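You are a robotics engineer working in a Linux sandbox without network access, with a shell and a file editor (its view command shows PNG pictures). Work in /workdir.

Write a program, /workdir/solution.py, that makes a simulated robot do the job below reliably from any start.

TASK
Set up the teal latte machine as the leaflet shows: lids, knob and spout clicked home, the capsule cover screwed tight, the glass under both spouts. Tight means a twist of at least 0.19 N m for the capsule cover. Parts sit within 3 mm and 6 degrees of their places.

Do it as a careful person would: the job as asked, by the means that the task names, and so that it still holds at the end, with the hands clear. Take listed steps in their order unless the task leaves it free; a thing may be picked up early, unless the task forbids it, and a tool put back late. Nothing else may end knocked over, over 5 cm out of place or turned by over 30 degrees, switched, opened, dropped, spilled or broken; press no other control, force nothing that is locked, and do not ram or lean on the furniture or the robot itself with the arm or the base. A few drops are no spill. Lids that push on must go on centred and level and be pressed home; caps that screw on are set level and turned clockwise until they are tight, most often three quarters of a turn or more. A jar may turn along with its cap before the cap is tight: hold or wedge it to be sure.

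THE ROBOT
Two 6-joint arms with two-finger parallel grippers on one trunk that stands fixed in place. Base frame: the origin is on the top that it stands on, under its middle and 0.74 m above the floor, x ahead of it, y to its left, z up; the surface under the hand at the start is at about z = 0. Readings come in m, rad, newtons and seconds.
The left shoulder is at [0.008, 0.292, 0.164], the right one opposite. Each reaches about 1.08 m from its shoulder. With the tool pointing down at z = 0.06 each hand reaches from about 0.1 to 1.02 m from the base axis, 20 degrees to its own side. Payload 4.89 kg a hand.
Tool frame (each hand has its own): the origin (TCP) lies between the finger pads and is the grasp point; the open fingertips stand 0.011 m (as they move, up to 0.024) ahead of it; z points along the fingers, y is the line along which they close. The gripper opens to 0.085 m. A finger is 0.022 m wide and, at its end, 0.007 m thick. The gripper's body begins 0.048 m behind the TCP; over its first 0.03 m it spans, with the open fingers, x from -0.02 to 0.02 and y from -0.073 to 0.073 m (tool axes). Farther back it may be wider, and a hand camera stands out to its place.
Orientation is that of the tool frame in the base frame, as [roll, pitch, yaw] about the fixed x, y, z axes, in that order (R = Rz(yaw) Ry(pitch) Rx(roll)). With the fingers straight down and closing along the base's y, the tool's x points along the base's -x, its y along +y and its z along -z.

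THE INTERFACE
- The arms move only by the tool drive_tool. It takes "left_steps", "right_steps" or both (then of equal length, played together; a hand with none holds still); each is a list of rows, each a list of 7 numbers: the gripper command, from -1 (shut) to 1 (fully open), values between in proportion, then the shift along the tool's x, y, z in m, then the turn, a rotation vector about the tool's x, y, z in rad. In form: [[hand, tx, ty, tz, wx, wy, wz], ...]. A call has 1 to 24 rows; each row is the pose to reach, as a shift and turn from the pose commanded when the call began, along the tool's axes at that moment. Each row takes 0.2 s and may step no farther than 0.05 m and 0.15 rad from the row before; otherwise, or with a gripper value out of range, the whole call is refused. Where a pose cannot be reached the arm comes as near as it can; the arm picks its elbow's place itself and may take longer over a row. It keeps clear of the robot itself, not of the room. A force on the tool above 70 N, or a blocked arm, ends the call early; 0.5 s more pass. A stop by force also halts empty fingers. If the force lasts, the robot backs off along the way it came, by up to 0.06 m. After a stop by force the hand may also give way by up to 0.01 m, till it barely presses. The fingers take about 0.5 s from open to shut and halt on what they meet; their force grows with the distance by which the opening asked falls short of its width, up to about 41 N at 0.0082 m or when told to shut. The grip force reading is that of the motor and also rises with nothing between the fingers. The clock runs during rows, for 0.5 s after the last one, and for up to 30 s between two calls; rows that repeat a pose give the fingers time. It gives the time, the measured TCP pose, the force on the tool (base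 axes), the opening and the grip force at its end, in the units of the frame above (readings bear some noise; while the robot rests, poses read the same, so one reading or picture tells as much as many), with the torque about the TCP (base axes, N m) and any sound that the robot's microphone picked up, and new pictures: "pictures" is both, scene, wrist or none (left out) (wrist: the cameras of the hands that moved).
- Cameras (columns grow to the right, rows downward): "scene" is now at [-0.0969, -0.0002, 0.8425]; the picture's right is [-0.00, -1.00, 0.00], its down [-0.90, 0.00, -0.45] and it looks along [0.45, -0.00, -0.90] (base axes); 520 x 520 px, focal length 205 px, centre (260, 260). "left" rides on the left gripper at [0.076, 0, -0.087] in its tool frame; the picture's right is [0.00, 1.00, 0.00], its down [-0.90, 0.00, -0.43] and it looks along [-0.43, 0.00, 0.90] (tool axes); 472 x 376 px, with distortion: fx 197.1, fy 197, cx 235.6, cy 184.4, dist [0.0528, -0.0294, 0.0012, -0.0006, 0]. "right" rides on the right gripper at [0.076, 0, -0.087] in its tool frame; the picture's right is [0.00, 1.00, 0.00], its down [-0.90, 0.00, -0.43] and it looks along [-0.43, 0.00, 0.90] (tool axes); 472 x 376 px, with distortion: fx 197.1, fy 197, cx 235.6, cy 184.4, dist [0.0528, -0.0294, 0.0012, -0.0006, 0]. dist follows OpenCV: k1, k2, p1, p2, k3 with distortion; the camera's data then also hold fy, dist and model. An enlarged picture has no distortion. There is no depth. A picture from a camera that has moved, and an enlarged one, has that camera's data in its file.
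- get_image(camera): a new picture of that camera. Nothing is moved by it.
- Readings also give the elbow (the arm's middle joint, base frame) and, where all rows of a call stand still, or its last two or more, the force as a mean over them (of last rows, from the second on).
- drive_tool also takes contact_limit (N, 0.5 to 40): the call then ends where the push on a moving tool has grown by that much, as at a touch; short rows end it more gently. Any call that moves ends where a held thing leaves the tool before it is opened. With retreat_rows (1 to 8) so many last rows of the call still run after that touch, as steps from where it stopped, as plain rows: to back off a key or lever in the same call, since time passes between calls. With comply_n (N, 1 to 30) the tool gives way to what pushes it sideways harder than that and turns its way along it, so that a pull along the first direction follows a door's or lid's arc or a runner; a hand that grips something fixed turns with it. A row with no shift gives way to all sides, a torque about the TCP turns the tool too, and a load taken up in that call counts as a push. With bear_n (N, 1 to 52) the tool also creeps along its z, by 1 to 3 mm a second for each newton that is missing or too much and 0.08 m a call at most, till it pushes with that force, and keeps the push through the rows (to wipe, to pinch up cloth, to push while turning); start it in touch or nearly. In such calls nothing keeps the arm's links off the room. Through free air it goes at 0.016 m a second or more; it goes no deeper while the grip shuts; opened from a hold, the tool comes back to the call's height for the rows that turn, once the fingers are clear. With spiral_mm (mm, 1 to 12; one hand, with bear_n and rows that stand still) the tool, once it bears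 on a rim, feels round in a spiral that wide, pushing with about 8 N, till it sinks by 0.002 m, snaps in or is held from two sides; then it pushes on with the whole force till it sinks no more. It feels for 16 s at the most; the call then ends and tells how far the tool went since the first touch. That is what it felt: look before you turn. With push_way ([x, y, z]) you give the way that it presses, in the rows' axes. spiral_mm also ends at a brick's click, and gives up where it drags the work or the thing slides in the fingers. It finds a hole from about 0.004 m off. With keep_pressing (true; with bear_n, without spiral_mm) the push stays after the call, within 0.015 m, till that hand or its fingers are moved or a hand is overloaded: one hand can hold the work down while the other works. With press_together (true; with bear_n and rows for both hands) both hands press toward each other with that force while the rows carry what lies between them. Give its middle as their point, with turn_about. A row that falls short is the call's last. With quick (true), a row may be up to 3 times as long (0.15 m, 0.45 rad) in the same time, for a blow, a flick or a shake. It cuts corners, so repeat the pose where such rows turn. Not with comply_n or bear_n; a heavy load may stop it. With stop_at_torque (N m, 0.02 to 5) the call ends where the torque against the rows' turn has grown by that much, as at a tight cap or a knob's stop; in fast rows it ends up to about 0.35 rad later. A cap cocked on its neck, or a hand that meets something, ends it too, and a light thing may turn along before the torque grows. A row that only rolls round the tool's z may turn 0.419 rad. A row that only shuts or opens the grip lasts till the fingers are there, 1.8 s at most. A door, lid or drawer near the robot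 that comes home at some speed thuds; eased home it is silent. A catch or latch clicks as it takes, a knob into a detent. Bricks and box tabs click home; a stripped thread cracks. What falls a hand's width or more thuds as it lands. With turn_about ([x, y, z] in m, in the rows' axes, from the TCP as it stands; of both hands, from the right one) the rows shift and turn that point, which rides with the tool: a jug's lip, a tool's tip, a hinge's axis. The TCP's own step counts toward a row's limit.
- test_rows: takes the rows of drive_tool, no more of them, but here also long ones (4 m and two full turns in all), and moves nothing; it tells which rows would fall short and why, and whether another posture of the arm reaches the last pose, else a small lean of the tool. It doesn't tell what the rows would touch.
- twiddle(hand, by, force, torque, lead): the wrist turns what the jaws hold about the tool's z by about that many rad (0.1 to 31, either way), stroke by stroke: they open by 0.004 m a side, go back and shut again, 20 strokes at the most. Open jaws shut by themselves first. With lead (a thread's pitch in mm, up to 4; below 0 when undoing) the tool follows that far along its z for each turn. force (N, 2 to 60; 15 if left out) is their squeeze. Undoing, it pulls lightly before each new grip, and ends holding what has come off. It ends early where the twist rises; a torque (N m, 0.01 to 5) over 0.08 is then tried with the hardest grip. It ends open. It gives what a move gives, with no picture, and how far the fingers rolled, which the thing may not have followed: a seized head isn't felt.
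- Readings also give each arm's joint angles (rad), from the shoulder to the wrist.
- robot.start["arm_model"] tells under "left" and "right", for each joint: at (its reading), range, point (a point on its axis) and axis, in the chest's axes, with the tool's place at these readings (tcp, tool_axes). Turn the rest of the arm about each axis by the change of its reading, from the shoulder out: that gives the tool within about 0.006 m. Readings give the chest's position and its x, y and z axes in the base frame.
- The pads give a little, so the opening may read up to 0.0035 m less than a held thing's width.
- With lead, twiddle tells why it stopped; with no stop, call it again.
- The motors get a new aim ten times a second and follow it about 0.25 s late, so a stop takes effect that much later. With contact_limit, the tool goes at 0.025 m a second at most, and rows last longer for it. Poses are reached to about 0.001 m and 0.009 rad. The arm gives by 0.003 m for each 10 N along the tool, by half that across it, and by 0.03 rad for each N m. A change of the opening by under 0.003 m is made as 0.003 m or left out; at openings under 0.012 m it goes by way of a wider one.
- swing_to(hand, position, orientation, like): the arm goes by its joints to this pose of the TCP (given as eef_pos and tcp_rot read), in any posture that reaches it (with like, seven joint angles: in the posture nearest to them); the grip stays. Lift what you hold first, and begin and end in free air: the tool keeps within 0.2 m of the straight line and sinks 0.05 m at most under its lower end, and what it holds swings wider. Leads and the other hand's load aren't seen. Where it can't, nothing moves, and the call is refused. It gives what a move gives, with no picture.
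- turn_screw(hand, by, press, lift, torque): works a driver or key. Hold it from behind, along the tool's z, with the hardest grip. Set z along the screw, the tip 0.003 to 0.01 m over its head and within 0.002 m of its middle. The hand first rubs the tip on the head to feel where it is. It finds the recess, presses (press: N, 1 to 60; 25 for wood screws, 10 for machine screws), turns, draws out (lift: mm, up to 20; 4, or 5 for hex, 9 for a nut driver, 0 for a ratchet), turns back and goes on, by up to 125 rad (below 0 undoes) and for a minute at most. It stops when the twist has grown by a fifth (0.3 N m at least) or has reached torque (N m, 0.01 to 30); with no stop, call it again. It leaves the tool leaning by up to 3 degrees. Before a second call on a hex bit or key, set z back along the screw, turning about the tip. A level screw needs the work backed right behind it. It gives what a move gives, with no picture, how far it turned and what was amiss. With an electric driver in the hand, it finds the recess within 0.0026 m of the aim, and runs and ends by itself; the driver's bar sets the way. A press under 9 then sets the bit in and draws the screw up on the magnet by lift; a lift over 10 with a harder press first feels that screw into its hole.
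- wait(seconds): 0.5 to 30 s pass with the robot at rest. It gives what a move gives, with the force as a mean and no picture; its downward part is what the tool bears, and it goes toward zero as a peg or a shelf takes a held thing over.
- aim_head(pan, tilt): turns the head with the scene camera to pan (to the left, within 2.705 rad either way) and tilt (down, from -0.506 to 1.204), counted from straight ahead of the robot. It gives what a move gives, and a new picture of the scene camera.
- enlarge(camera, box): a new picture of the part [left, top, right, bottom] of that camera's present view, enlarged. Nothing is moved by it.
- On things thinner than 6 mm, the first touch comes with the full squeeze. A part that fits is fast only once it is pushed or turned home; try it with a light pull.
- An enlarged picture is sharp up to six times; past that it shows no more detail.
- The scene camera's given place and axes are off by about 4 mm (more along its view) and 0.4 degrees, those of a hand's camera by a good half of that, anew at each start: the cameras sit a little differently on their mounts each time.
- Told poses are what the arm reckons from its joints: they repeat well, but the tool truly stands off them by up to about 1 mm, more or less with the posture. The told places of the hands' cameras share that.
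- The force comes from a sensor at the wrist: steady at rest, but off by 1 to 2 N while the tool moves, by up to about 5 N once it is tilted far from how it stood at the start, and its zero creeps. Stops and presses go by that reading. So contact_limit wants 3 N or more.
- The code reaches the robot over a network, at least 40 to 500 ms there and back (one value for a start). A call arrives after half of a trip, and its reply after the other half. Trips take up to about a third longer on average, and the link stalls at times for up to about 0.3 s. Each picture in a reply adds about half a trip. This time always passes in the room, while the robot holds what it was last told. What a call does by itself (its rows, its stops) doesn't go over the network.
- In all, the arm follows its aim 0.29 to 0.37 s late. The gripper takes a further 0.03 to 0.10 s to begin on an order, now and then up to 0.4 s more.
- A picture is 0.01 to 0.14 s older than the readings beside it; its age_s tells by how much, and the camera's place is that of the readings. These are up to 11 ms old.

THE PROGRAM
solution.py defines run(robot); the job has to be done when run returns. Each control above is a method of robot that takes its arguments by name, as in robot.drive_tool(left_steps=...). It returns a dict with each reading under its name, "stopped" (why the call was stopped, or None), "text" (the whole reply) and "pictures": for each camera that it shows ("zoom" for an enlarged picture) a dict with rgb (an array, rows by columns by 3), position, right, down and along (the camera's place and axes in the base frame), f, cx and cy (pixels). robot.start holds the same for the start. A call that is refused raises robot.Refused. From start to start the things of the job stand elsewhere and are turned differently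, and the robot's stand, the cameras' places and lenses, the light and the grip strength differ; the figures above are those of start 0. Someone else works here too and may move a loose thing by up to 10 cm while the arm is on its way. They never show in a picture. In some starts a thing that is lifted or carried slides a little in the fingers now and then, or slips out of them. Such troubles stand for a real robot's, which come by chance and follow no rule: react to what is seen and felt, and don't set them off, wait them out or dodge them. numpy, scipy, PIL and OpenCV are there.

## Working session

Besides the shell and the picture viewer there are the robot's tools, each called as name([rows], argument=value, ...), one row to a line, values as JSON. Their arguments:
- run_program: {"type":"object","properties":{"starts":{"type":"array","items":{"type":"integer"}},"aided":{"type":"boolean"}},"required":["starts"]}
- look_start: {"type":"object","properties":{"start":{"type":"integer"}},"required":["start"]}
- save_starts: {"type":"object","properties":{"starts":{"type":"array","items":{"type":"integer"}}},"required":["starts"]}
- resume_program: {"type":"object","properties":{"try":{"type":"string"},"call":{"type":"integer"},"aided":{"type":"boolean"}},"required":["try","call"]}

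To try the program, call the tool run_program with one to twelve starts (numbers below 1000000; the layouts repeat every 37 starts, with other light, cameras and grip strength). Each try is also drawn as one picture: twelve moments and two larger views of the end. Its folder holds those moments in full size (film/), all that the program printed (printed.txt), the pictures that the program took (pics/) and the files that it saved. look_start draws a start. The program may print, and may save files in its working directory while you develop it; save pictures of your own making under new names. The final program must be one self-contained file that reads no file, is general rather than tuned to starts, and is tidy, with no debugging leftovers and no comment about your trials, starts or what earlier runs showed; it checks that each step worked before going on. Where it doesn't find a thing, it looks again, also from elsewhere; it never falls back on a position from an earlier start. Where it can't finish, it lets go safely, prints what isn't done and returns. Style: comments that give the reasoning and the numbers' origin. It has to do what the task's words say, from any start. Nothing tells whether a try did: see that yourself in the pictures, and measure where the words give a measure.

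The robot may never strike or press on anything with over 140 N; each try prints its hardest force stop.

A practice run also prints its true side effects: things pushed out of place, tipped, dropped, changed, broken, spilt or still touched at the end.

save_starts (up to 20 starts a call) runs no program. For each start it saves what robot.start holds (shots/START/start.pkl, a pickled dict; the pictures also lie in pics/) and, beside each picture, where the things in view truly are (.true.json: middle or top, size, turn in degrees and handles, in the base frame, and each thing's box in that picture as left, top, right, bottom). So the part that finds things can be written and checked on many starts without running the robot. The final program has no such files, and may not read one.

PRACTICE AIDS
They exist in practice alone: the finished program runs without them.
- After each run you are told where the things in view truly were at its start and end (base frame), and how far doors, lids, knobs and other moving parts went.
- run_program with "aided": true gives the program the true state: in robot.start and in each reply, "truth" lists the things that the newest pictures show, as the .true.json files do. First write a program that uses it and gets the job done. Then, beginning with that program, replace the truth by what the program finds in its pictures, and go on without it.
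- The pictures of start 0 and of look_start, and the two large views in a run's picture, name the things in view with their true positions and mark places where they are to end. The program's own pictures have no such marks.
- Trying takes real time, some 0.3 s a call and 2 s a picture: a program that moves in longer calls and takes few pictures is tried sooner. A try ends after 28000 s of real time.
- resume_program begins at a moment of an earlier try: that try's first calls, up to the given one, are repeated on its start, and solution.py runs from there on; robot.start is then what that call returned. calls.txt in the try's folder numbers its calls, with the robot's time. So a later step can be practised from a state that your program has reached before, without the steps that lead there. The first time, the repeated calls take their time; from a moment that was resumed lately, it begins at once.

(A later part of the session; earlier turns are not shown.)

```bash
cd /workdir && cat src/f_arm.py src/g_cell.py
```

```text
# ------------------------------------------------------------------- arms

class Arm:
    """The kinematics of one arm, elbow up, with the lengths of robot.start['arm_model'].

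    The left arm is the mirror image of the right one, so both are worked out as a right arm.
    """
    UPPER, FORE, SHOULDER, ASIDE, WRIST, TOOL = .425, .392, .164, .134, .1, .2421
    # The joints' ranges less a reserve, and off the stretched elbow and the flat wrist,
    # where small steps of the tool ask for large ones of the joints.
    LOW = np.array([-2.9, -1.6, .3, -1.05, .4, -2.97])
    HIGH = np.array([2.9, 1.9, 2.81, 4.65, 2.74, 2.97])
    # Radii of the balls of links(): column, shoulder, upper arm, elbow, forearm, wrist.
    RADII = np.repeat([.078, .066, .058, .066, .048, .05], [3, 3, 6, 4, 6, 8])

    def __init__(self, base):
        self.mirror = np.array([1., -np.sign(base[1]), 1.])
        self.base = np.array([base[0], -abs(base[1]), self.SHOULDER])

    @staticmethod
    def _plane(pan):
        return np.c_[np.cos(pan), np.sin(pan), 0 * pan], np.c_[-np.sin(pan), np.cos(pan), 0 * pan]

    def solve(self, poses):
        """Joint angles for each of these tool poses; NaN where there are none."""
        poses = np.reshape(poses, (-1, 4, 4))
        x, z, tcp = (poses[:, :3, k] * self.mirror for k in (0, 2, 3))
        wrist = tcp - self.TOOL * z - self.base
        with np.errstate(invalid='ignore'):
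            pan = np.arctan2(wrist[:, 1], wrist[:, 0]) - np.arcsin(self.ASIDE / np.hypot(*wrist[:, :2].T))
            ahead, side = self._plane(pan)
            link = unit(np.cross(z, side))
            end = wrist - self.WRIST * link
            far, high = (end * ahead).sum(1), end[:, 2]
            elbow = np.arccos((far ** 2 + high ** 2 - self.UPPER ** 2 - self.FORE ** 2) / (2 * self.UPPER * self.FORE))
            lift = np.arctan2(far, high) - np.arctan2(self.FORE * np.sin(elbow), self.UPPER + self.FORE * np.cos(elbow))
            pitch = lift + elbow + math.pi / 2 - np.arctan2((link * ahead).sum(1), link[:, 2])
            roll = np.arctan2((x * np.cross(link, z)).sum(1), -(x * link).sum(1))
            joints = np.c_[pan, lift, elbow, wrap(pitch - 1.8) + 1.8, np.arccos((z * side).sum(1)), roll]
        joints[~((joints > self.LOW) & (joints < self.HIGH)).all(1)] = np.nan
        return joints

    def links(self, joints):
        """The tool poses, and the middles of the balls that fill the links, for these joints."""
        pan, lift, elbow, pitch, swing, roll = np.reshape(joints, (-1, 6)).T
        ahead, side = self._plane(pan)

        def leaning(angle):
            return np.sin(angle)[:, None] * ahead + np.cos(angle)[:, None] * UP

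        upper, fore = self.UPPER * leaning(lift), self.FORE * leaning(lift + elbow)
        link = leaning(lift + elbow + math.pi / 2 - pitch)
        z = np.cos(swing)[:, None] * side + np.sin(swing)[:, None] * np.cross(side, link)
        x = np.sin(roll)[:, None] * np.cross(link, z) - np.cos(roll)[:, None] * link
        end = upper + fore + self.ASIDE * side
        wrist = end + self.WRIST * link
        balls = ([0 * side + UP * d for d in (-.13, -.06, .01)] + [side * d for d in (.07, .115, .158)]
                 + [upper * k / 7 + .138 * side for k in range(1, 7)] + [upper + side * d for d in (.158, .11, .06, .01)]
                 + [upper + fore * k / 7 + .007 * side for k in range(1, 7)]
                 + [end - side * d for d in (.145, .095, .05)] + [end + link * d for d in (-.02, .04)]
                 + [wrist + z * d for d in (-.02, .02, .05)])
        poses = np.tile(np.eye(4), (len(pan), 1, 1))
        x, z = x * self.mirror, z * self.mirror
        poses[:, :3] = np.dstack([x, np.cross(z, x), z, (self.base + wrist) * self.mirror + self.TOOL * z])
        return poses, (self.base + np.stack(balls, 1)) * self.mirror


def carried(poses, points):
    """These points of the tool frame, for each of the poses."""
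    return points[:, :3] @ poses[:, :3, :3].transpose(0, 2, 1) + poses[:, None, :3, 3]


def block_gaps(points, frame, size):
    """Distance from each point to a block with rounded upright corners; negative inside."""
    local = np.abs((points - frame[:3, 3]) @ frame[:3, :3]) - size[:3]
    x, y, z = local[..., 0] + size[3], local[..., 1] + size[3], local[..., 2]
    side = np.hypot(np.maximum(x, 0), np.maximum(y, 0)) + np.minimum(np.maximum(x, y), 0) - size[3]
    return np.hypot(np.maximum(side, 0), np.maximum(z, 0)) + np.minimum(np.maximum(side, z), 0)


def blocks_of(places):
    return [(pose @ frame, size) for thing, pose in places.items() for frame, size in thing.shape.blocks]


def clearance(points, places):
    """Distance from each point to the nearest of these things."""
    return np.min([np.ones(points.shape[:-1])] + [block_gaps(points, *block) for block in blocks_of(places)], axis=0)


def ball_gaps(middles, radii, others, other_radii):
    """The least gap between two sets of balls, for each row."""
    squares = ((middles ** 2).sum(-1)[..., None] + (others ** 2).sum(-1)[..., None, :]
               - 2 * middles @ np.swapaxes(others, -1, -2))
    return (np.sqrt(np.maximum(squares, 0)) - radii[:, None] - other_radii).min((-1, -2))


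def small_steps(postures):
    return np.vstack([np.linspace(a, b, 2 + int(np.abs(b - a).max() / .025)) for a, b in zip(postures, postures[1:])])


class Space:
    """The room that one arm has, among the things at their places and beside the other arm."""
    FAR = .05

    def __init__(self, arm, places, other, other_joints):
        """With other_joints None, the other arm counts only with its fixed column."""
        self.arm = arm
        self.blocks = blocks_of(places)
        poses, links = other.links(np.zeros(6) if other_joints is None else other_joints)
        body = hand_balls(.085)[1]
        count = 3 if other_joints is None else None
        self.other = np.vstack([links[0], carried(poses, body)[0], poses[0, :3, 3]])[:count]
        # The robot itself refuses to come close to its other arm.
        self.other_radii = np.r_[other.RADII, body[:, 3], .055][:count] + .02
        # The shoulder sweeps low round the column. No way leads past a tall thing that stands there.
        swings = np.arange(-100, 101) * .025
        shoulders = arm.links(np.outer(arm.joints[0] + swings, (1, 0, 0, 0, 0, 0)))[1][:, 3:6]
        gaps = (clearance(shoulders, places) - arm.RADII[3:6]).min(1)
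        blocked = swings[gaps < min(6 * MM, gaps[100] - MM)]
        self.pans = arm.joints[0] + np.r_[blocked[blocked < 0].max(initial=-9), blocked[blocked > 0].min(initial=9)]

    def gaps(self, joints, width, load=None, landing=False):
        """The least free distance (FAR at the most, -1 out of reach) in each posture.

        load is (part, its pose in the tool). In landing, the fingers may come down close to
        what lies under them. The links, whose balls are rough, get 4 mm on top.
        """
        joints = np.reshape(joints, (-1, 6))
        gaps = np.full(len(joints), -1.)
        valid = np.isfinite(joints).all(1) & (joints[:, 0] > self.pans[0]) & (joints[:, 0] < self.pans[1])
        if not valid.any():
            return gaps
        poses, links = self.arm.links(joints[valid])
        fingers, body = hand_balls(round(width, 3))
        if load:
            hull = apply(load[1], load[0].shape.hull)
            fingers = np.vstack([fingers, np.c_[hull, np.full(len(hull), 2 * MM)]])
        groups = [(links[:, 6:], self.arm.RADII[6:] + 4 * MM, False),
                  (carried(poses, body), body[:, 3], False), (carried(poses, fingers), fingers[:, 3], landing)]
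        least = np.full(len(poses), self.FAR)
        for middles, radii, lands in groups:
            least = np.minimum(least, ball_gaps(middles, radii, self.other, self.other_radii))
            centre, lowest = middles.mean(1), (middles[..., 2] - radii).min(1)
            extent = (np.linalg.norm(middles - centre[:, None], axis=2) + radii).max(1)
            for frame, size in self.blocks:
                rows = block_gaps(centre, frame, size) - extent < least
                if lands:
                    rows &= lowest < frame[2, 3] + np.abs(frame[2, :3]) @ size[:3] - MM
                if rows.any():
                    least[rows] = np.minimum(least[rows], (block_gaps(middles[rows], frame, size) - radii).min(1))
        for middles, radii, _ in groups[1:]:
            least = np.minimum(least, ball_gaps(middles, radii, links[:, :20], self.arm.RADII[:20] + .01))
        gaps[valid] = least
        return gaps

    def line_gaps(self, lines, width):
        """The least gap along each of these chains of tool poses, which lead to a part or away from it."""
        joints = self.arm.solve(lines).reshape(len(lines), -1, 6)
        # A jump of a joint means that the wrist would have to unwind on the way.
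        joints[~(np.abs(np.diff(joints, axis=1)).max((1, 2), initial=0) < 1)] = np.nan
        return self.gaps(joints, width, landing=True).reshape(len(lines), -1).min(1)

    def route(self, start, goal, width, load=None):
        """Joint angles, in small steps, of a free way between two postures; or None.

        The lowest way straight over the things comes first: a load that slips then falls least far.
        """
        ends = np.array([start, goal])
        tight = self.gaps(ends, width, load) - 1.5 * MM
        poses = self.arm.links(ends)[0]

        def free(postures):
            """Away from its ends a way keeps 20 mm clear of everything."""
            away = np.linalg.norm(self.arm.links(postures)[0][:, None, :3, 3] - poses[:, :3, 3], axis=2)
            needed = np.minimum(.02, (tight + .1 * np.maximum(away - .03, 0)).min(1))
            return self.gaps(postures, width, load) >= needed

        def climb(end, height):
            """The postures up from one end; a tilted hand may first draw back from under something."""
            pose = poses[end]
            rise = max(0, height - pose[2, 3]) * UP
            back = -.05 * unit(pose[:3, 2] * (1, 1, 0)) + min(.02, rise[2]) * UP
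            for first in (rise / 4, back):
                way = np.vstack([ends[end], self.arm.solve([shift(*first + (rise - first[2] * UP) * k / 3) @ pose
                                                            for k in range(4)])])
                if np.isfinite(way).all() and free(small_steps(way)).all():
                    return way
            return ends[end:end + 1]

        for height in np.arange(poses[:, 2, 3].min(), .56, .04):
            way = small_steps([*climb(0, height), *climb(1, height)[::-1]])
            if free(way[::4]).all() and free(way).all():
                return way
        return self.roam([list(climb(end, .3)) for end in (0, 1)], free)

    def roam(self, stems, free):
        """Grow a tree of free ways from each stem, towards chance postures, till the two meet."""
        chance = np.random.default_rng(0)
        trees = [[stem[:k + 1] for k in range(len(stem))] for stem in stems]

        def grow(tree, target):
            way = min(tree, key=lambda way: norm((way[-1] - target) * (1, 1, 1, .5, .5, .2)))
            steps = small_steps([way[-1], target])
            count = int(np.argmin(np.r_[free(steps), False]))
            if count == len(steps) or count > 4:
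                tree.append(way + [steps[-1 if count == len(steps) else count - 3]])
            return count == len(steps)

        for attempt in range(200):
            stray = chance.normal(0, (.4, .35, .45, .25, .25, .6))
            # The wrist makes up for shoulder and elbow, so that the hand stays about as level as it is.
            stray[3] += stray[1] + stray[2]
            target = stems[0][-1] + (stems[1][-1] - stems[0][-1]) * chance.uniform() + stray
            first, second = trees[::1 if attempt % 2 else -1]
            grow(first, np.clip(target, self.arm.LOW + .1, self.arm.HIGH - .1))
            if grow(second, first[-1][-1]):
                way, kept = trees[0][-1] + trees[1][-1][::-1], [0]
                while kept[-1] < len(way) - 1:
                    kept.append(next(k for k in range(len(way) - 1, kept[-1], -1)
                                     if k == kept[-1] + 1 or free(small_steps([way[kept[-1]], way[k]])).all()))
                return small_steps([way[k] for k in kept])
        return None


# -------------------------------------------------------------- the robot

class Trouble(Exception):
    """A step has not worked; the text tells what was seen or felt."""


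class Hand(Arm):
    """An arm with its latest readings, its camera, and what it holds: (part, its pose in the tool)."""

    def __init__(self, side, start):
        super().__init__(start['arm_model'][side]['point'][0])
        self.side = side
        self.opening = .085
        self.load = None
        self.read(start)
        self.camera = Camera(side, start['pictures'][side], self.pose)

    def read(self, reply):
        self.pose = shift(*reply[self.side + '_eef_pos'])
        self.pose[:3, :3] = Rotation.from_euler('xyz', reply[self.side + '_tcp_rot']).as_matrix()
        self.joints = np.delete(reply[self.side + '_joint angles'], 2)
        self.width = float(np.clip(reply[self.side + '_gripper_width'], 0, .085))
        self.force = np.array(reply[self.side + '_contact_force'], float)

    @property
    def load_pose(self):
        return self.pose @ self.load[1]

    def carrying_to(self, pose):
        """The tool pose that brings the load to this pose."""
        return pose @ inv(self.load[1])


class Camera:
    """A camera's whole view, and how it rides on its carrier."""

    def __init__(self, name, picture, carrier):
        self.name = name
        self.mount = np.zeros(6)
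        told = shift(*picture['position'])
        told[:3, :3] = Rotation.from_matrix(np.transpose([picture[k] for k in ('right', 'down', 'along')])).as_matrix()
        self.whole = View(picture, told, self.mount)
        self.on_carrier = inv(carrier) @ told

    def box_around(self, points, carrier, margin):
        """The part of the view that shows these points, with a margin (m) round them."""
        in_camera = apply(inv(carrier @ self.on_carrier), points)
        pixels, size = self.whole.pixels(in_camera), self.whole.size
        pad = margin * self.whole.f / max(in_camera[:, 2].min(), .05)
        low, high = np.clip(pixels.min(0) - pad, 0, size), np.clip(pixels.max(0) + pad, 0, size)
        # Enlarging by more than six shows no more detail.
        span = size * np.clip(((high - low) / size).max(), 1 / 6, 1)
        corner = np.clip((low + high - span) / 2, 0, size - span)
        return [int(round(edge)) for edge in (*corner, *(corner + span))]


def eased(length):
    """Stops from 0 to 1 along a way that is this many full steps long, slower at both ends.

    The last stop comes twice: the arm lags by a third of a second, and readings are wanted at rest.
    """
    speeds = [min(1., .35 * (k + 1)) for k in range(int(length / 2) + 3)]
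    count = next(n for n in range(1, len(speeds) + 1) if 2 * sum(speeds[:n]) >= length)
    steps = np.array(speeds[:count] + speeds[count - 1::-1] + [0])
    return np.cumsum(steps) / steps.sum()


class Cell:
    """The robot, and where the things are thought to be."""

    def __init__(self, robot):
        self.robot = robot
        self.hands = [Hand('left', robot.start), Hand('right', robot.start)]
        self.scene = Camera('scene', robot.start['pictures']['scene'], np.eye(4))
        self.places = {BENCH: np.eye(4), MAST: np.eye(4)}
        self.clicked = False

    def call(self, control, **arguments):
        try:
            reply = getattr(self.robot, control)(**arguments)
        except self.robot.Refused as refusal:
            raise Trouble(f'{control} was refused: {refusal}') from refusal
        for hand in self.hands:
            if hand.side + '_eef_pos' in reply:
                hand.read(reply)
        self.clicked |= 'snap' in reply['text']
        return reply

    def other(self, hand):
        return self.hands[hand is self.hands[0]]

    def space(self, hand):
        return Space(hand, self.places, self.other(hand), self.other(hand).joints)

    def drive(self, hand, poses, **options):
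        """Play these tool poses as rows. Gives the last reply, at the first stop at the latest."""
        origin = hand.pose
        for first in range(0, len(poses), 24):
            steps = [inv(origin) @ pose for pose in poses[first:first + 24]]
            rows = [[hand.opening / .0425 - 1, *map(float, step[:3, 3]), *map(float, rotvec(step))] for step in steps]
            reply = self.call('drive_tool', **{hand.side + '_steps': rows}, **options)
            # Shut on a load, the fingers stand some 8 mm wider than they are asked to.
            if hand.load and hand.width < hand.opening + MM:
                part, hand.load = hand.load[0], None
                raise Trouble(f'the {part.name} has slipped out of the fingers')
            if reply['stopped']:
                break
            origin = origin @ steps[-1]
        return reply

    def line(self, hand, goal, step=.02, **options):
        """Go straight to the goal, by at most this step (m) a row."""
        way = inv(hand.pose) @ goal
        length = max(norm(way[:3, 3]) / step, norm(rotvec(way)) / .1)
        return self.drive(hand, [between(hand.pose, goal, share) for share in eased(length)], **options)

    def go(self, hand, goal, step=.02, **options):
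        """Go straight to the goal, where nothing should be in the way."""
        reply = self.line(hand, goal, step, **options)
        if reply['stopped']:
            raise Trouble(f'the {hand.side} hand was stopped: {reply["stopped"]}')

    def settle(self, hand, goal, point=(0, 0, 0), within=.2 * MM):
        """Work off what the joints' play leaves between the goal and this point of the tool."""
        for _ in range(4):
            if norm((apply(goal, point) - apply(hand.pose, point))[:2]) < within:
                break
            self.go(hand, goal)

    def jaws(self, hand, opening):
        hand.opening = float(np.clip(opening, 0, .085))
        self.drive(hand, [hand.pose] * 2)

    def travel(self, hand, goal):
        """Go to this tool pose, or to these joint angles, by a way that is clear of everything."""
        joints = goal if goal.ndim == 1 else hand.solve(goal)[0]
        if np.abs(joints - hand.joints).max() < .01:
            return
        way = self.space(hand).route(hand.joints, joints, hand.width, hand.load) if np.isfinite(joints).all() else None
        if way is None:
            raise Trouble(f'no free way for the {hand.side} hand')
        poses = hand.links(way)[0]
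        # Rows may step 0.05 m and 0.15 rad; a load is carried more gently.
        lengths = [max(norm(b[:3, 3] - a[:3, 3]) / (.03 if hand.load else .04), norm(rotvec(inv(a) @ b)) / .125)
                   for a, b in zip(poses, poses[1:])]
        along = np.r_[0, np.cumsum(lengths)]
        stops = eased(along[-1]) * along[-1]
        rows = hand.links(np.transpose([np.interp(stops, along, q) for q in way.T]))[0]
        reply = self.drive(hand, rows)
        if reply['stopped']:
            raise Trouble(f'the {hand.side} hand was stopped: {reply["stopped"]}')
        if norm(hand.pose[:3, 3] - poses[-1, :3, 3]) > .01:
            raise Trouble(f'the {hand.side} hand fell short of its goal')

    def screens(self):
        """What of the robot may hide an edge from a camera: shapes with their poses, and the balls of the arms."""
        shapes = []
        for hand in self.hands:
            shapes.append((hand_shape(round(hand.width, 3)), hand.pose))
            if hand.load:
                shapes.append((hand.load[0].shape, hand.load_pose))
        return shapes, np.vstack([np.c_[hand.links(hand.joints)[1][0], hand.RADII] for hand in self.hands])

    def look(self, hand, points=None, margin=.012):
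        """A picture by this hand's camera (None: the scene camera), enlarged to these points."""
        camera, carrier = (hand.camera, hand.pose) if hand else (self.scene, np.eye(4))
        if points is None:
            picture = self.call('get_image', camera=camera.name)['pictures'][camera.name]
        else:
            box = camera.box_around(points, carrier, margin)
            picture = self.call('enlarge', camera=camera.name, box=box)['pictures']['zoom']
        return View(picture, carrier @ camera.on_carrier, camera.mount, self.places, *self.screens())
```

```bash
cd /workdir && cat src/h_plan.py src/i_job.py
```

```text
# --------------------------------------------------------------- planning

# tool: the grip, in the part's frame. goal: the part's pose at the end. rest: the idle arm's joints.
Plan = namedtuple('Plan', 'cost hand rest tool width goal')

# Room between each finger and a part, on the way to it and from it.
PLAY = 6 * MM
# The tray is let into its bay this far out, so that the fingers stay in front of the machine.
TRAY_OUT = 26 * MM
# An idle arm holds its hand high: (pan in degrees towards the middle, lift, elbow).
RESTS = np.array([(pan * DEG, lift, elbow, lift + elbow, math.pi / 2, 0) for pan, lift, elbow in
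                  ((0, -.15, 1.35), (0, -.65, 1.55), (-25, -.15, 1.35), (20, -.15, 1.2), (25, -.65, 1.55),
                   (45, -.1, 1.), (45, -.4, 1.1), (60, -.05, .75), (60, -.35, .9), (75, 0, .6), (75, -.25, .7))])


def opened(width):
    return min(.085, width + 2 * PLAY)


def chain(corners, count):
    """Poses along the straight lines between these."""
    return [corners[0]] + [between(a, b, k / count) for a, b in zip(corners, corners[1:]) for k in range(1, count + 1)]


def hover(part, pose, tool):
    """The tool above its grip on a part, with the fingertips 35 mm higher than the part."""
    tool = pose @ tool
    return raised(tool, pose[2, 3] + part.height + .035 - apply(tool, (0, 0, fingertip(.085)))[2])


def backed(tool):
    """The tool drawn back so far that its fingers are clear of what they held."""
    return tool @ shift(z=-.05)


def on_bench(pose):
    return pose[2, 3] < 3 * MM


class Planner(Cell):
    """Works out which hand takes a part, how, and what has to make way first."""

    def __init__(self, robot):
        super().__init__(robot)
        self.seated = []

    def loose(self, places):
        return {part: places[part] for part in PARTS if part in places and part not in self.seated + list(IN_BLOCK)}

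    def seat_of(self, part, host=None):
        """Where the hand lets go of a part, by its host's place or by this pose of the host."""
        seat = (self.places[part.host] if host is None else host) @ part.seat
        return seat @ shift(y=-TRAY_OUT) if part is TRAY else seat

    def way_in(self, part, goal):
        """A part's poses on its way to a goal: where it is looked at, just before it enters, and there."""
        def off(front, height):
            return shift(*self.places[MACHINE][:3, :3] @ (0, -front, height)) @ goal

        if on_bench(goal):
            return [off(0, .04), off(0, 4 * MM), goal]
        if part is GLASS:
            # It slides in from the front: the milk spout passes only 5 mm over its rim.
            return [off(.08, 2.5 * MM), off(0, 2.5 * MM), goal]
        # The hand is too tall to lift the grid straight over the tray, under the machine's head.
        return [off(.02 * (part is GRID), part.depth + .035), off(0, part.depth + 3 * MM), goal]

    def tray_push(self, hand, places):
        """The shut fingers' poses above the tray's front, before it, and where it is home; or None."""
        machine, fingers = self.places[MACHINE], hand_balls(0)[0]
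        ways = []
        for lean, spin in itertools.product((12, 22), (0, 45, -45, 90, -90)):
            tool = tool_at((3 * MM, 0, .018), 90 * DEG, lean * DEG, 0) @ turn(z=spin * DEG)
            middles = apply(tool, fingers[:, :3])
            foremost = (middles[:, 1] + fingers[:, 3])[middles[:, 2] < .032].max()
            ways.append([machine @ shift(0, -.082 - foremost - front, height) @ tool
                         for front, height in ((TRAY_OUT + 6 * MM, .05), (TRAY_OUT + 6 * MM, 0), (0, 0))])
        space = Space(hand, without(places, TRAY), self.other(hand), None)
        gaps = space.line_gaps([chain(way, 3) for way in ways], 0)
        return ways[gaps.argmax()] if gaps.max() > 3 * MM else None

    def fingertip_press(self, hand, part):
        """The shut fingers' poses above a part's top and on it; or None."""
        top, ways = apply(self.places[part], (0, 0, part.height)), []
        for tilt, yaw in itertools.product((0, 12, -12, 25, -25), range(0, 360, 30)):
            # A tilted hand presses with the lower corner of its pads, 11 mm off their middle.
            tool = tool_at(top, yaw * DEG, tilt * DEG, 0) @ shift(x=-11 * MM * np.sign(tilt))
            ways.append([raised(tool, .03), tool])
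        gaps = Space(hand, without(self.places, part), self.other(hand), self.other(hand).joints).line_gaps(ways, 0)
        costs = np.arange(len(ways)) // 12 + .2 * np.abs(hand.solve([way[0] for way in ways]) - hand.joints).sum(1)
        costs = np.where(gaps > 3 * MM, costs + .01 / np.maximum(gaps, 1e-4), np.inf)
        return ways[costs.argmin()] if np.isfinite(costs.min()) else None

    def rests(self, hand):
        """The postures in which this arm may idle, its present one first."""
        rests = RESTS[Space(hand, self.places, self.other(hand), None).gaps(RESTS, .085) > .012]
        return sorted(rests, key=lambda rest: np.abs(rest - hand.joints).max() > .05) or [hand.joints]

    def options(self, part, places, line):
        """For each hand and each grip that has room along line(tool): the cost, the part's turn, and the line."""
        out = {}
        for hand in self.hands:
            space = Space(hand, without(places, part), self.other(hand), None)
            for index, grip in enumerate(part.grips):
                lines = [line(spin @ grip.tool) for spin in part.turns]
                gaps = space.line_gaps(lines, opened(grip.width))
                pan, _, elbow, _, _, roll = hand.solve([poses[-1] for poses in lines]).T
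                strain = .15 * np.abs(roll) + 3 * np.maximum(np.abs(elbow - 1.7) - .7, 0) + 1.5 * np.maximum(pan - .8, 0)
                costs = np.where(gaps > 2.5 * MM, .02 / np.maximum(gaps, 1e-4) + strain, np.inf)
                best = costs.argmin()
                if np.isfinite(costs[best]):
                    out[hand, index] = costs[best], part.turns[best], lines[best]
        return out

    def takes(self, part, places):
        pose = places[part]
        return self.options(part, places, lambda tool: chain([hover(part, pose, tool), pose @ tool], 3))

    def puts(self, part, goal, places):
        way = chain(self.way_in(part, goal), 3)
        hulls = np.array([apply(pose, part.shape.hull) for pose in way])
        if clearance(hulls, self.loose(without(places, part))).min() < 4 * MM:
            return {}
        out = self.options(part, places, lambda tool: [pose @ tool for pose in way] + [backed(goal @ tool)])
        if on_bench(goal):
            return out
        # The cover is turned about the tool's axis, and a push across that axis bends the wrist.
        steepest = 0 if part is COVER else 15 if part.catch and part not in IN_BLOCK else 90
        hands = [hand for hand in self.hands if part is not TRAY or self.tray_push(hand, places)]
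        return {(hand, index): option for (hand, index), option in out.items()
                if hand in hands and part.grips[index].tilt <= steepest}

    def plan(self, part, goal):
        """The best way to take a part from its place to the goal; or None."""
        takes, puts = self.takes(part, self.places), self.puts(part, goal, self.places)
        beside = {hand: [(rest, Space(hand, {}, self.other(hand), rest)) for rest in self.rests(self.other(hand))]
                  for hand in self.hands}
        plans = []
        for hand, index in filter(puts.get, takes):
            grip, take, put = part.grips[index], takes[hand, index], puts[hand, index]
            joints = hand.solve(take[2] + put[2])
            clear = ((order, rest) for order, (rest, space) in enumerate(beside[hand])
                     if space.gaps(joints, .085).min() > 5 * MM)
            plans += [Plan(take[0] + put[0] + grip.cost + .3 * order, hand, rest, take[1] @ grip.tool, grip.width,
                           goal @ put[1] @ inv(take[1])) for order, rest in itertools.islice(clear, 2)]
        for plan in sorted(plans, key=lambda plan: plan.cost)[:8]:
            hand = plan.hand
            above, entry = hand.solve([hover(part, self.places[part], plan.tool),
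                                       self.way_in(part, plan.goal)[0] @ plan.tool])
            there, back = (Space(hand, places, self.other(hand), plan.rest)
                           for places in (self.places, without(self.places, part)))
            if (there.route(hand.joints, above, .085) is not None
                    and back.route(above, entry, plan.width, (part, inv(plan.tool))) is not None):
                return plan
        return None

    def spots(self, part):
        """Poses on the bench where a part may wait, the roomiest and nearest first."""
        here = self.places[part]
        others = without(self.places, part, BENCH)
        points = np.array([(x, y, .01) for x in np.arange(.1, .53, .02) for y in np.arange(-.44, .47, .02)])
        room = clearance(points, others) - part.radius
        for hand in self.hands:
            # The shoulder sweeps 0.22 m round the arm's foot.
            room = np.minimum(room, np.hypot(*(points - hand.base * hand.mirror)[:, :2].T) - .2 - part.radius / 2)
        # The lane in front of the bay stays free for the tray, the grid and the glass.
        u, v = apply(inv(self.places[MACHINE]), points)[:, :2].T
        room = np.minimum(room, np.maximum(np.abs(u) - .06, -v - .17) - part.radius)
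        away = np.hypot(*(points - here[:3, 3])[:, :2].T)
        merit = np.minimum(room, .07) - .04 * away
        for _ in range(5):
            best = points[merit.argmax()]
            if room[merit.argmax()] < .015:
                return
            for yaw in (0, 90, 45, -45) if part.period and len(part.turns) < 3 else (0,):
                yield standing(*best[:2], yaw_of(self.places[MACHINE]) + yaw * DEG)
            merit[np.hypot(*(points - best)[:, :2].T) < .07] = -1

    def aside(self, part, helps):
        """A plan that sets a loose part down on a free spot where it helps; or None."""
        if self.takes(part, self.places):
            for spot in self.spots(part):
                plan = helps({**self.places, part: spot}) and self.plan(part, spot)
                if plan:
                    return plan
        return None

    def detour(self, part, goal):
        """(part, plan) for a move to a free spot that brings this part nearer to its goal.

        The part itself may wait there, turned for a better grip, or what stands in its way.
        """
        def direct(places):
            return bool(self.takes(part, places).keys() & self.puts(part, goal, places).keys())

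        def by_a_spot(places):
            return bool(self.takes(part, places) and self.puts(part, goal, places))

        loose = self.loose(without(self.places, part))
        if part not in IN_BLOCK and by_a_spot(self.places):
            plan = self.aside(part, direct)
            if plan:
                return part, plan
        # What is in the way shows when the loose parts are put back, the farthest first, on a bare bench.
        places, blocking = without(self.places, *loose), []
        works = direct if direct(places) else by_a_spot
        ends = np.array([self.places[part][:2, 3], goal[:2, 3]])
        nearest = sorted(loose, key=lambda other: np.hypot(*(ends - loose[other][:2, 3]).T).min())
        for other in nearest[::-1] if works(places) else ():
            if works({**places, other: loose[other]}):
                places[other] = loose[other]
            else:
                blocking.insert(0, other)
        # If those are hemmed in themselves, their neighbours go first.
        for other in blocking + [other for other in nearest[:4] if blocking and other not in blocking]:
            plan = self.aside(other, lambda after: works({**places, other: after[other]}))
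            if plan:
                return other, plan
        return None, None


# ---------------------------------------------------------------- the job

# How far a thing may be from where it is thought to be: shift (m) and turn (rad), in its own axes.
ON_BENCH = np.array([4 * MM, 4 * MM, .7 * MM, .15 * DEG, .15 * DEG, 3 * DEG])
STUCK = np.array([3 * MM, 3 * MM, .7 * MM, 1.5 * DEG, 1.5 * DEG, 3 * DEG])
IN_SEAT = np.array([1.5 * MM, 1.5 * MM, .7 * MM, .15 * DEG, .15 * DEG, .7 * DEG])
AT_MOUTH = np.array([1 * MM, 1 * MM, .05 * MM, .01 * DEG, .01 * DEG, .2 * DEG])
LET_GO = np.array([2 * MM, 2 * MM, 1.5 * MM, 1.5 * DEG, 1.5 * DEG, 2 * DEG])
# Between the pads, in level axes with y from pad to pad: as it was taken, and after it has slid.
IN_HAND = np.array([.4 * MM, .6 * MM, .5 * MM, .4 * DEG, .3 * DEG, .5 * DEG])
SLID = np.array([2 * MM, .6 * MM, 2 * MM, .4 * DEG, 2.5 * DEG, .5 * DEG])
# A shape that lies right has 0.6 to 0.9 of its edges met, one that lies wrong less than half.
SEEN = .5
# Where a part lands on its seat's rim, it is tried here (m), in steps smaller than the tightest fit.
PECKS = [(0, 0), (0, 0)] + [(r * MM * math.cos(a), r * MM * math.sin(a)) for r, count in ((.8, 6), (1.6, 10), (2.4, 14))
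                            for a in np.arange(count) * 2 * math.pi / count]


class Job(Planner):

    # --- getting to know the bench

    def eye_at(self, hand, point, distance, heading, slant):
        """The tool pose from which the hand's camera looks at this point, this far off the vertical.

        The point is put 15 degrees above the picture's middle, where the fingers don't hide it.
        """
        sight = unit(hand.camera.on_carrier[:3, :3] @ (0, -math.tan(15 * DEG), 1))
        tool = turn(z=heading) @ turn(y=math.pi - slant + math.asin(-sight[0]))
        return shift(*point) @ tool @ shift(*-(hand.camera.on_carrier[:3, 3] + distance * sight))

    def go_and_see(self, hand, point, distance=.36, headings=range(0, 360, 45), slants=(10, 25, 40)):
        """Bring the hand's camera to the nearest free place from which it sees this point."""
        tools = np.array([self.eye_at(hand, point, distance, heading * DEG, slant * DEG)
                          for slant in slants for heading in headings])
        joints = hand.solve(tools)
        free = self.space(hand).gaps(joints, .085, hand.load) > .025
        costs = np.abs(joints - hand.joints) @ (1, 1, 1, .5, .5, .3) + 3 * np.repeat(slants, len(headings)) * DEG
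        for index in np.argsort(costs):
            eye = (tools[index] @ hand.camera.on_carrier)[:3, 3]
            sight = np.linspace(eye, point, 12)[1:-1]
            arm = hand.links(joints[index])[1][0]
            if free[index] and ball_gaps(sight, np.zeros(10), arm, hand.RADII) > .02:
                self.travel(hand, joints[index])
                return True
        return False

    def calibrate(self, hand):
        """Find how the hand's camera really sits, from views of the machine from three sides."""
        machine = self.places[MACHINE]
        side = -hand.mirror[1]
        views = []
        for heading, slant in ((0, 25), (-80, 20), (80, 15)):
            self.travel(hand, self.eye_at(hand, apply(machine, (0, 0, .06)), .33,
                                          yaw_of(machine) + (90 + side * heading) * DEG, slant * DEG))
            self.overviews.append(self.look(hand))
            views.append(self.look(hand, apply(machine, MACHINE.shape.hull)))
        terms = [(view, MACHINE.shape, lambda x, view=view: inv(view.told @ nudge(x[6:])) @ machine @ nudge(x[:6]))
                 for view in views]
        spread = np.r_[5 * MM, 5 * MM, .3 * MM, .03 * DEG, .03 * DEG, 1 * DEG, [3.5 * MM] * 3, [.25 * DEG] * 3]
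        x, met, _ = fit(terms, np.r_[np.zeros(6), hand.camera.mount], spread, (8, 6, 4, 3, 2, 1.2, .8, .8))
        if met < .4:
            raise Trouble(f'the {hand.side} camera does not show the machine where it was found')
        hand.camera.mount[:] = x[6:]
        self.places[MACHINE] = machine @ nudge(x[:6])

    # --- measuring

    def measure(self, hand, part):
        """Put a loose part's place right by a close look, or give it up if it isn't there."""
        pose = self.places[part]
        view = self.look(hand, apply(pose, part.shape.hull))
        self.places[part], met = refit([view], part.shape, pose, ON_BENCH if on_bench(pose) else STUCK)
        if met < SEEN:
            del self.places[part]
            raise Trouble(f'the {part.name} is not where it was')

    def measure_load(self, hand):
        """See how the load sits in the fingers; it may have slid anywhere between the pads."""
        part, pose = hand.load[0], hand.load_pose
        view = self.look(hand, apply(pose, part.shape.hull), .02)
        pads = hand.pose @ shift(z=fingertip(hand.width) - 7 * MM)
        slid = [pads @ shift(x * MM, 0, z * MM) @ inv(pads) @ pose
                for x in np.arange(-12, 13, 2) for z in np.arange(-8, 23, 2)]
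        slid.sort(key=lambda guess: -support([view], part.shape, guess, 1.5 * MM))
        pads[:3, :3] = turn(z=math.atan2(-pads[0, 1], pads[1, 1]))[:3, :3]
        fits = [refit([view], part.shape, guess, spread, (2.5, 1.5, 1, .8, .8), pads)
                for guess, spread in [(pose, IN_HAND)] + [(guess, SLID) for guess in slid[:4]]]
        # Of two fits that are alike the shorter slide is the likelier, and no slide is likelier still.
        found, met = max(fits[1:], key=lambda result: result[1] - 8 * norm((result[0] - pose)[:3, 3]))
        if met < fits[0][1] + .05:
            found, met = fits[0]
        if met < .45:
            raise Trouble(f'the {part.name} does not sit in the fingers as it was taken')
        hand.load = part, inv(hand.pose) @ found

    def measure_seat(self, hand, part):
        """The seat as this camera sees it from here.

        The load is measured from the same place, so the errors of camera and arm cancel out.
        """
        host = self.places[part.host]
        reach = max(part.radius + .015, .045)
        mouth = apply(host @ part.seat, [(x, y, part.depth) for x in (-reach, reach) for y in (-reach, reach)])
        view = self.look(hand, mouth, 0)
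        found, met = refit([view], part.host.shape, host, IN_SEAT)
        if met < .4:
            raise Trouble(f'the {part.host.name} does not show where it was')
        close, met = refit([view], part.socket, found, AT_MOUTH, (1.2, .8, .8))
        return self.seat_of(part, close if met > SEEN else found)

    # --- taking

    def take(self, part, plan):
        hand = plan.hand
        self.travel(self.other(hand), plan.rest)
        self.travel(hand, hover(part, self.places[part], plan.tool))
        self.jaws(hand, opened(plan.width))
        self.measure(hand, part)
        self.go(hand, hover(part, self.places[part], plan.tool))
        self.go(hand, self.places[part] @ plan.tool, contact_limit=5)
        # Someone may have moved it meanwhile, so the last look comes just before the fingers shut.
        self.measure(hand, part)
        self.settle(hand, self.places[part] @ plan.tool, within=.4 * MM)
        # The capsule is thin and gets half the squeeze.
        self.jaws(hand, plan.width - (4 * MM if part is CAPSULE else 10 * MM))
        if not (hand.opening + MM < hand.width < plan.width + 2 * MM):
            self.jaws(hand, opened(plan.width))
            del self.places[part]
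            raise Trouble(f'the fingers did not meet the {part.name}')
        pose = self.places.pop(part)
        hand.load = part, inv(hand.pose) @ pose
        self.go(hand, hover(part, pose, plan.tool), .012)
        self.measure_load(hand)

    # --- placing

    def put(self, part, plan):
        hand, goal = plan.hand, plan.goal
        self.travel(hand, hand.carrying_to(self.way_in(part, goal)[0]))
        self.measure_load(hand)
        if not on_bench(goal):
            goal = self.measure_seat(hand, part) @ turn(z=yaw_of(inv(self.seat_of(part)) @ goal))
        self.clicked = False
        self.insert(hand, part, goal)
        if on_bench(goal):
            self.let_go(hand)
            return
        if part is COVER:
            self.screw(hand, goal)
        elif part.catch:
            # The pads hold some 25 N along them before they slide.
            self.press(hand, 18)
        self.let_go(hand)
        if part is TRAY:
            self.slide_tray(hand)
            goal = shift(*self.places[MACHINE][:3, 1] * TRAY_OUT) @ goal
        self.places[part] = goal
        if part.catch and part is not COVER and not self.clicked:
            self.press_with_fingertips(hand, part)
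        self.check(hand, part, goal)

    def insert(self, hand, part, goal):
        """Lower the load till it lies in its seat, or on its catch. Where it meets the rim, try beside."""
        def short():
            return hand.load_pose[2, 3] - goal[2, 3]

        catch = 0 if on_bench(goal) else part.catch
        # A push on the rim of a wide part would tip it in the fingers; a thin stem may rub as it goes in.
        limit = 7 if part in (TUBE, KNOB, SPOUT) and not on_bench(goal) else 4
        for offset in PECKS:
            _, entry, there = self.way_in(part, shift(*offset) @ goal)
            self.go(hand, hand.carrying_to(entry), 8 * MM, contact_limit=5)
            self.settle(hand, hand.carrying_to(entry), hand.load[1][:3, 3])
            self.line(hand, hand.carrying_to(raised(there, -3 * MM)), 1.5 * MM, contact_limit=limit)
            if short() > catch + 2 * MM:
                self.measure_load(hand)
            if short() < catch + 2 * MM:
                return
            self.go(hand, raised(hand.pose, entry[2, 3] - hand.load_pose[2, 3]), 5 * MM)
        raise Trouble(f'the {part.name} does not go into its seat')

    def press(self, hand, force):
        """Push down till there is a click or this force. The arm gives, so that 3 mm add 7 N."""
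        start, free, asked = hand.pose, hand.force[2], 0
        while not self.clicked and hand.force[2] - free < force and asked < (force / 2 + 3) * MM:
            asked += 3 * MM
            if self.drive(hand, [raised(hand.pose, -k * MM) for k in (1, 2, 3, 3, 3)])['stopped']:
                return
        if asked:
            self.go(hand, raised(hand.pose, asked - (start[2, 3] - hand.pose[2, 3])), 4 * MM)

    def press_with_fingertips(self, hand, part):
        """Push a part home from above, with more than the 45 N that the stiffest catch takes."""
        way = self.fingertip_press(hand, part)
        if way is None:
            raise Trouble(f'no room to press the {part.name} home')
        self.jaws(hand, 0)
        self.travel(hand, way[0])
        for _ in range(2):
            self.go(hand, raised(way[1], 6 * MM), contact_limit=5)
            self.line(hand, raised(way[1], -4 * MM), 1.5 * MM, contact_limit=4)
            self.press(hand, 50)
            self.go(hand, way[0])
            if self.clicked:
                return
        raise Trouble(f'the {part.name} did not click home')

    def screw(self, hand, goal):
        """Turn the cover till it is tight: 0.3 N m, half as much again as is asked for."""
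        for _ in range(4):
            reply = self.call('twiddle', hand=hand.side, by=6.3, force=25, torque=.3, lead=2)
            if 'torque asked' in reply['text']:
                return
        raise Trouble('the capsule cover does not come tight')

    def let_go(self, hand):
        part = hand.load[0]
        self.places[part], hand.load = hand.load_pose, None
        self.jaws(hand, opened(hand.width + MM))
        self.go(hand, backed(hand.pose), .012)

    def slide_tray(self, hand):
        above, before, home = self.tray_push(hand, self.places)
        self.jaws(hand, 0)
        self.travel(hand, above)
        self.go(hand, before, contact_limit=5)
        self.line(hand, between(before, home, 1.12), 2.5 * MM, contact_limit=5)
        self.go(hand, between(hand.pose, before, .3))
        self.go(hand, raised(hand.pose, .06))

    def check(self, hand, part, goal):
        """See that a part has stayed in its seat."""
        if hand.opening < .01:
            self.jaws(hand, .085)
        view = self.look(hand, apply(goal, part.shape.hull))
        # The cover's handle may have come to point anywhere.
        spins = part.turns[:12] if part is COVER else [np.eye(4)]
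        found, met = max((refit([view], part.shape, goal @ spin, LET_GO) for spin in spins), key=lambda result: result[1])
        if met < .4 or norm(found[:3, 3] - goal[:3, 3]) > 3.5 * MM or lean_of(found) > 4 * DEG:
            del self.places[part]
            raise Trouble(f'the {part.name} does not sit in its place')
        # What looks the same turned by half counts as unturned, since further seats go by its axes.
        seat = self.places[part.host] @ part.seat
        self.places[part] = seat @ turn(z=yaw_of(inv(seat) @ found) * (part is COVER))
        self.seated.append(part)

    # --- the whole job

    def back_off(self):
        """Bring a hand that is among things out into free air."""
        for hand in self.hands:
            space = self.space(hand)
            if space.gaps(hand.joints, hand.width, hand.load)[0] < .015 or hand.pose[2, 3] < .12:
                front = -self.places[MACHINE][:3, 1]
                ways = [chain([hand.pose, shift(*way) @ hand.pose], 5)[1:]
                        for way in (.07 * UP, -.07 * hand.pose[:3, 2], .07 * front + 2 * MM * UP)]
                best = max(ways, key=lambda way: space.gaps(hand.solve(way), hand.width, hand.load).sum())
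                self.line(hand, best[-1], .01, contact_limit=10)

    def install(self, part):
        moved = plan = None
        for _ in range(10):
            try:
                if not (plan and plan.hand.load):
                    self.find_missing()
                    moved, plan = part, self.plan(part, self.seat_of(part))
                    if not plan:
                        moved, plan = self.detour(part, self.seat_of(part))
                    if not plan:
                        break
                    self.take(moved, plan)
                self.put(moved, plan)
                if part in self.seated:
                    return
            except Trouble as trouble:
                print(f'{trouble}.')
                self.back_off()
        raise Trouble(f'the {part.name} could not be fitted')

    def work(self):
        self.survey()
        for part in PARTS:
            self.install(part)
        for hand in self.hands:
            self.travel(hand, self.rests(hand)[0])
```

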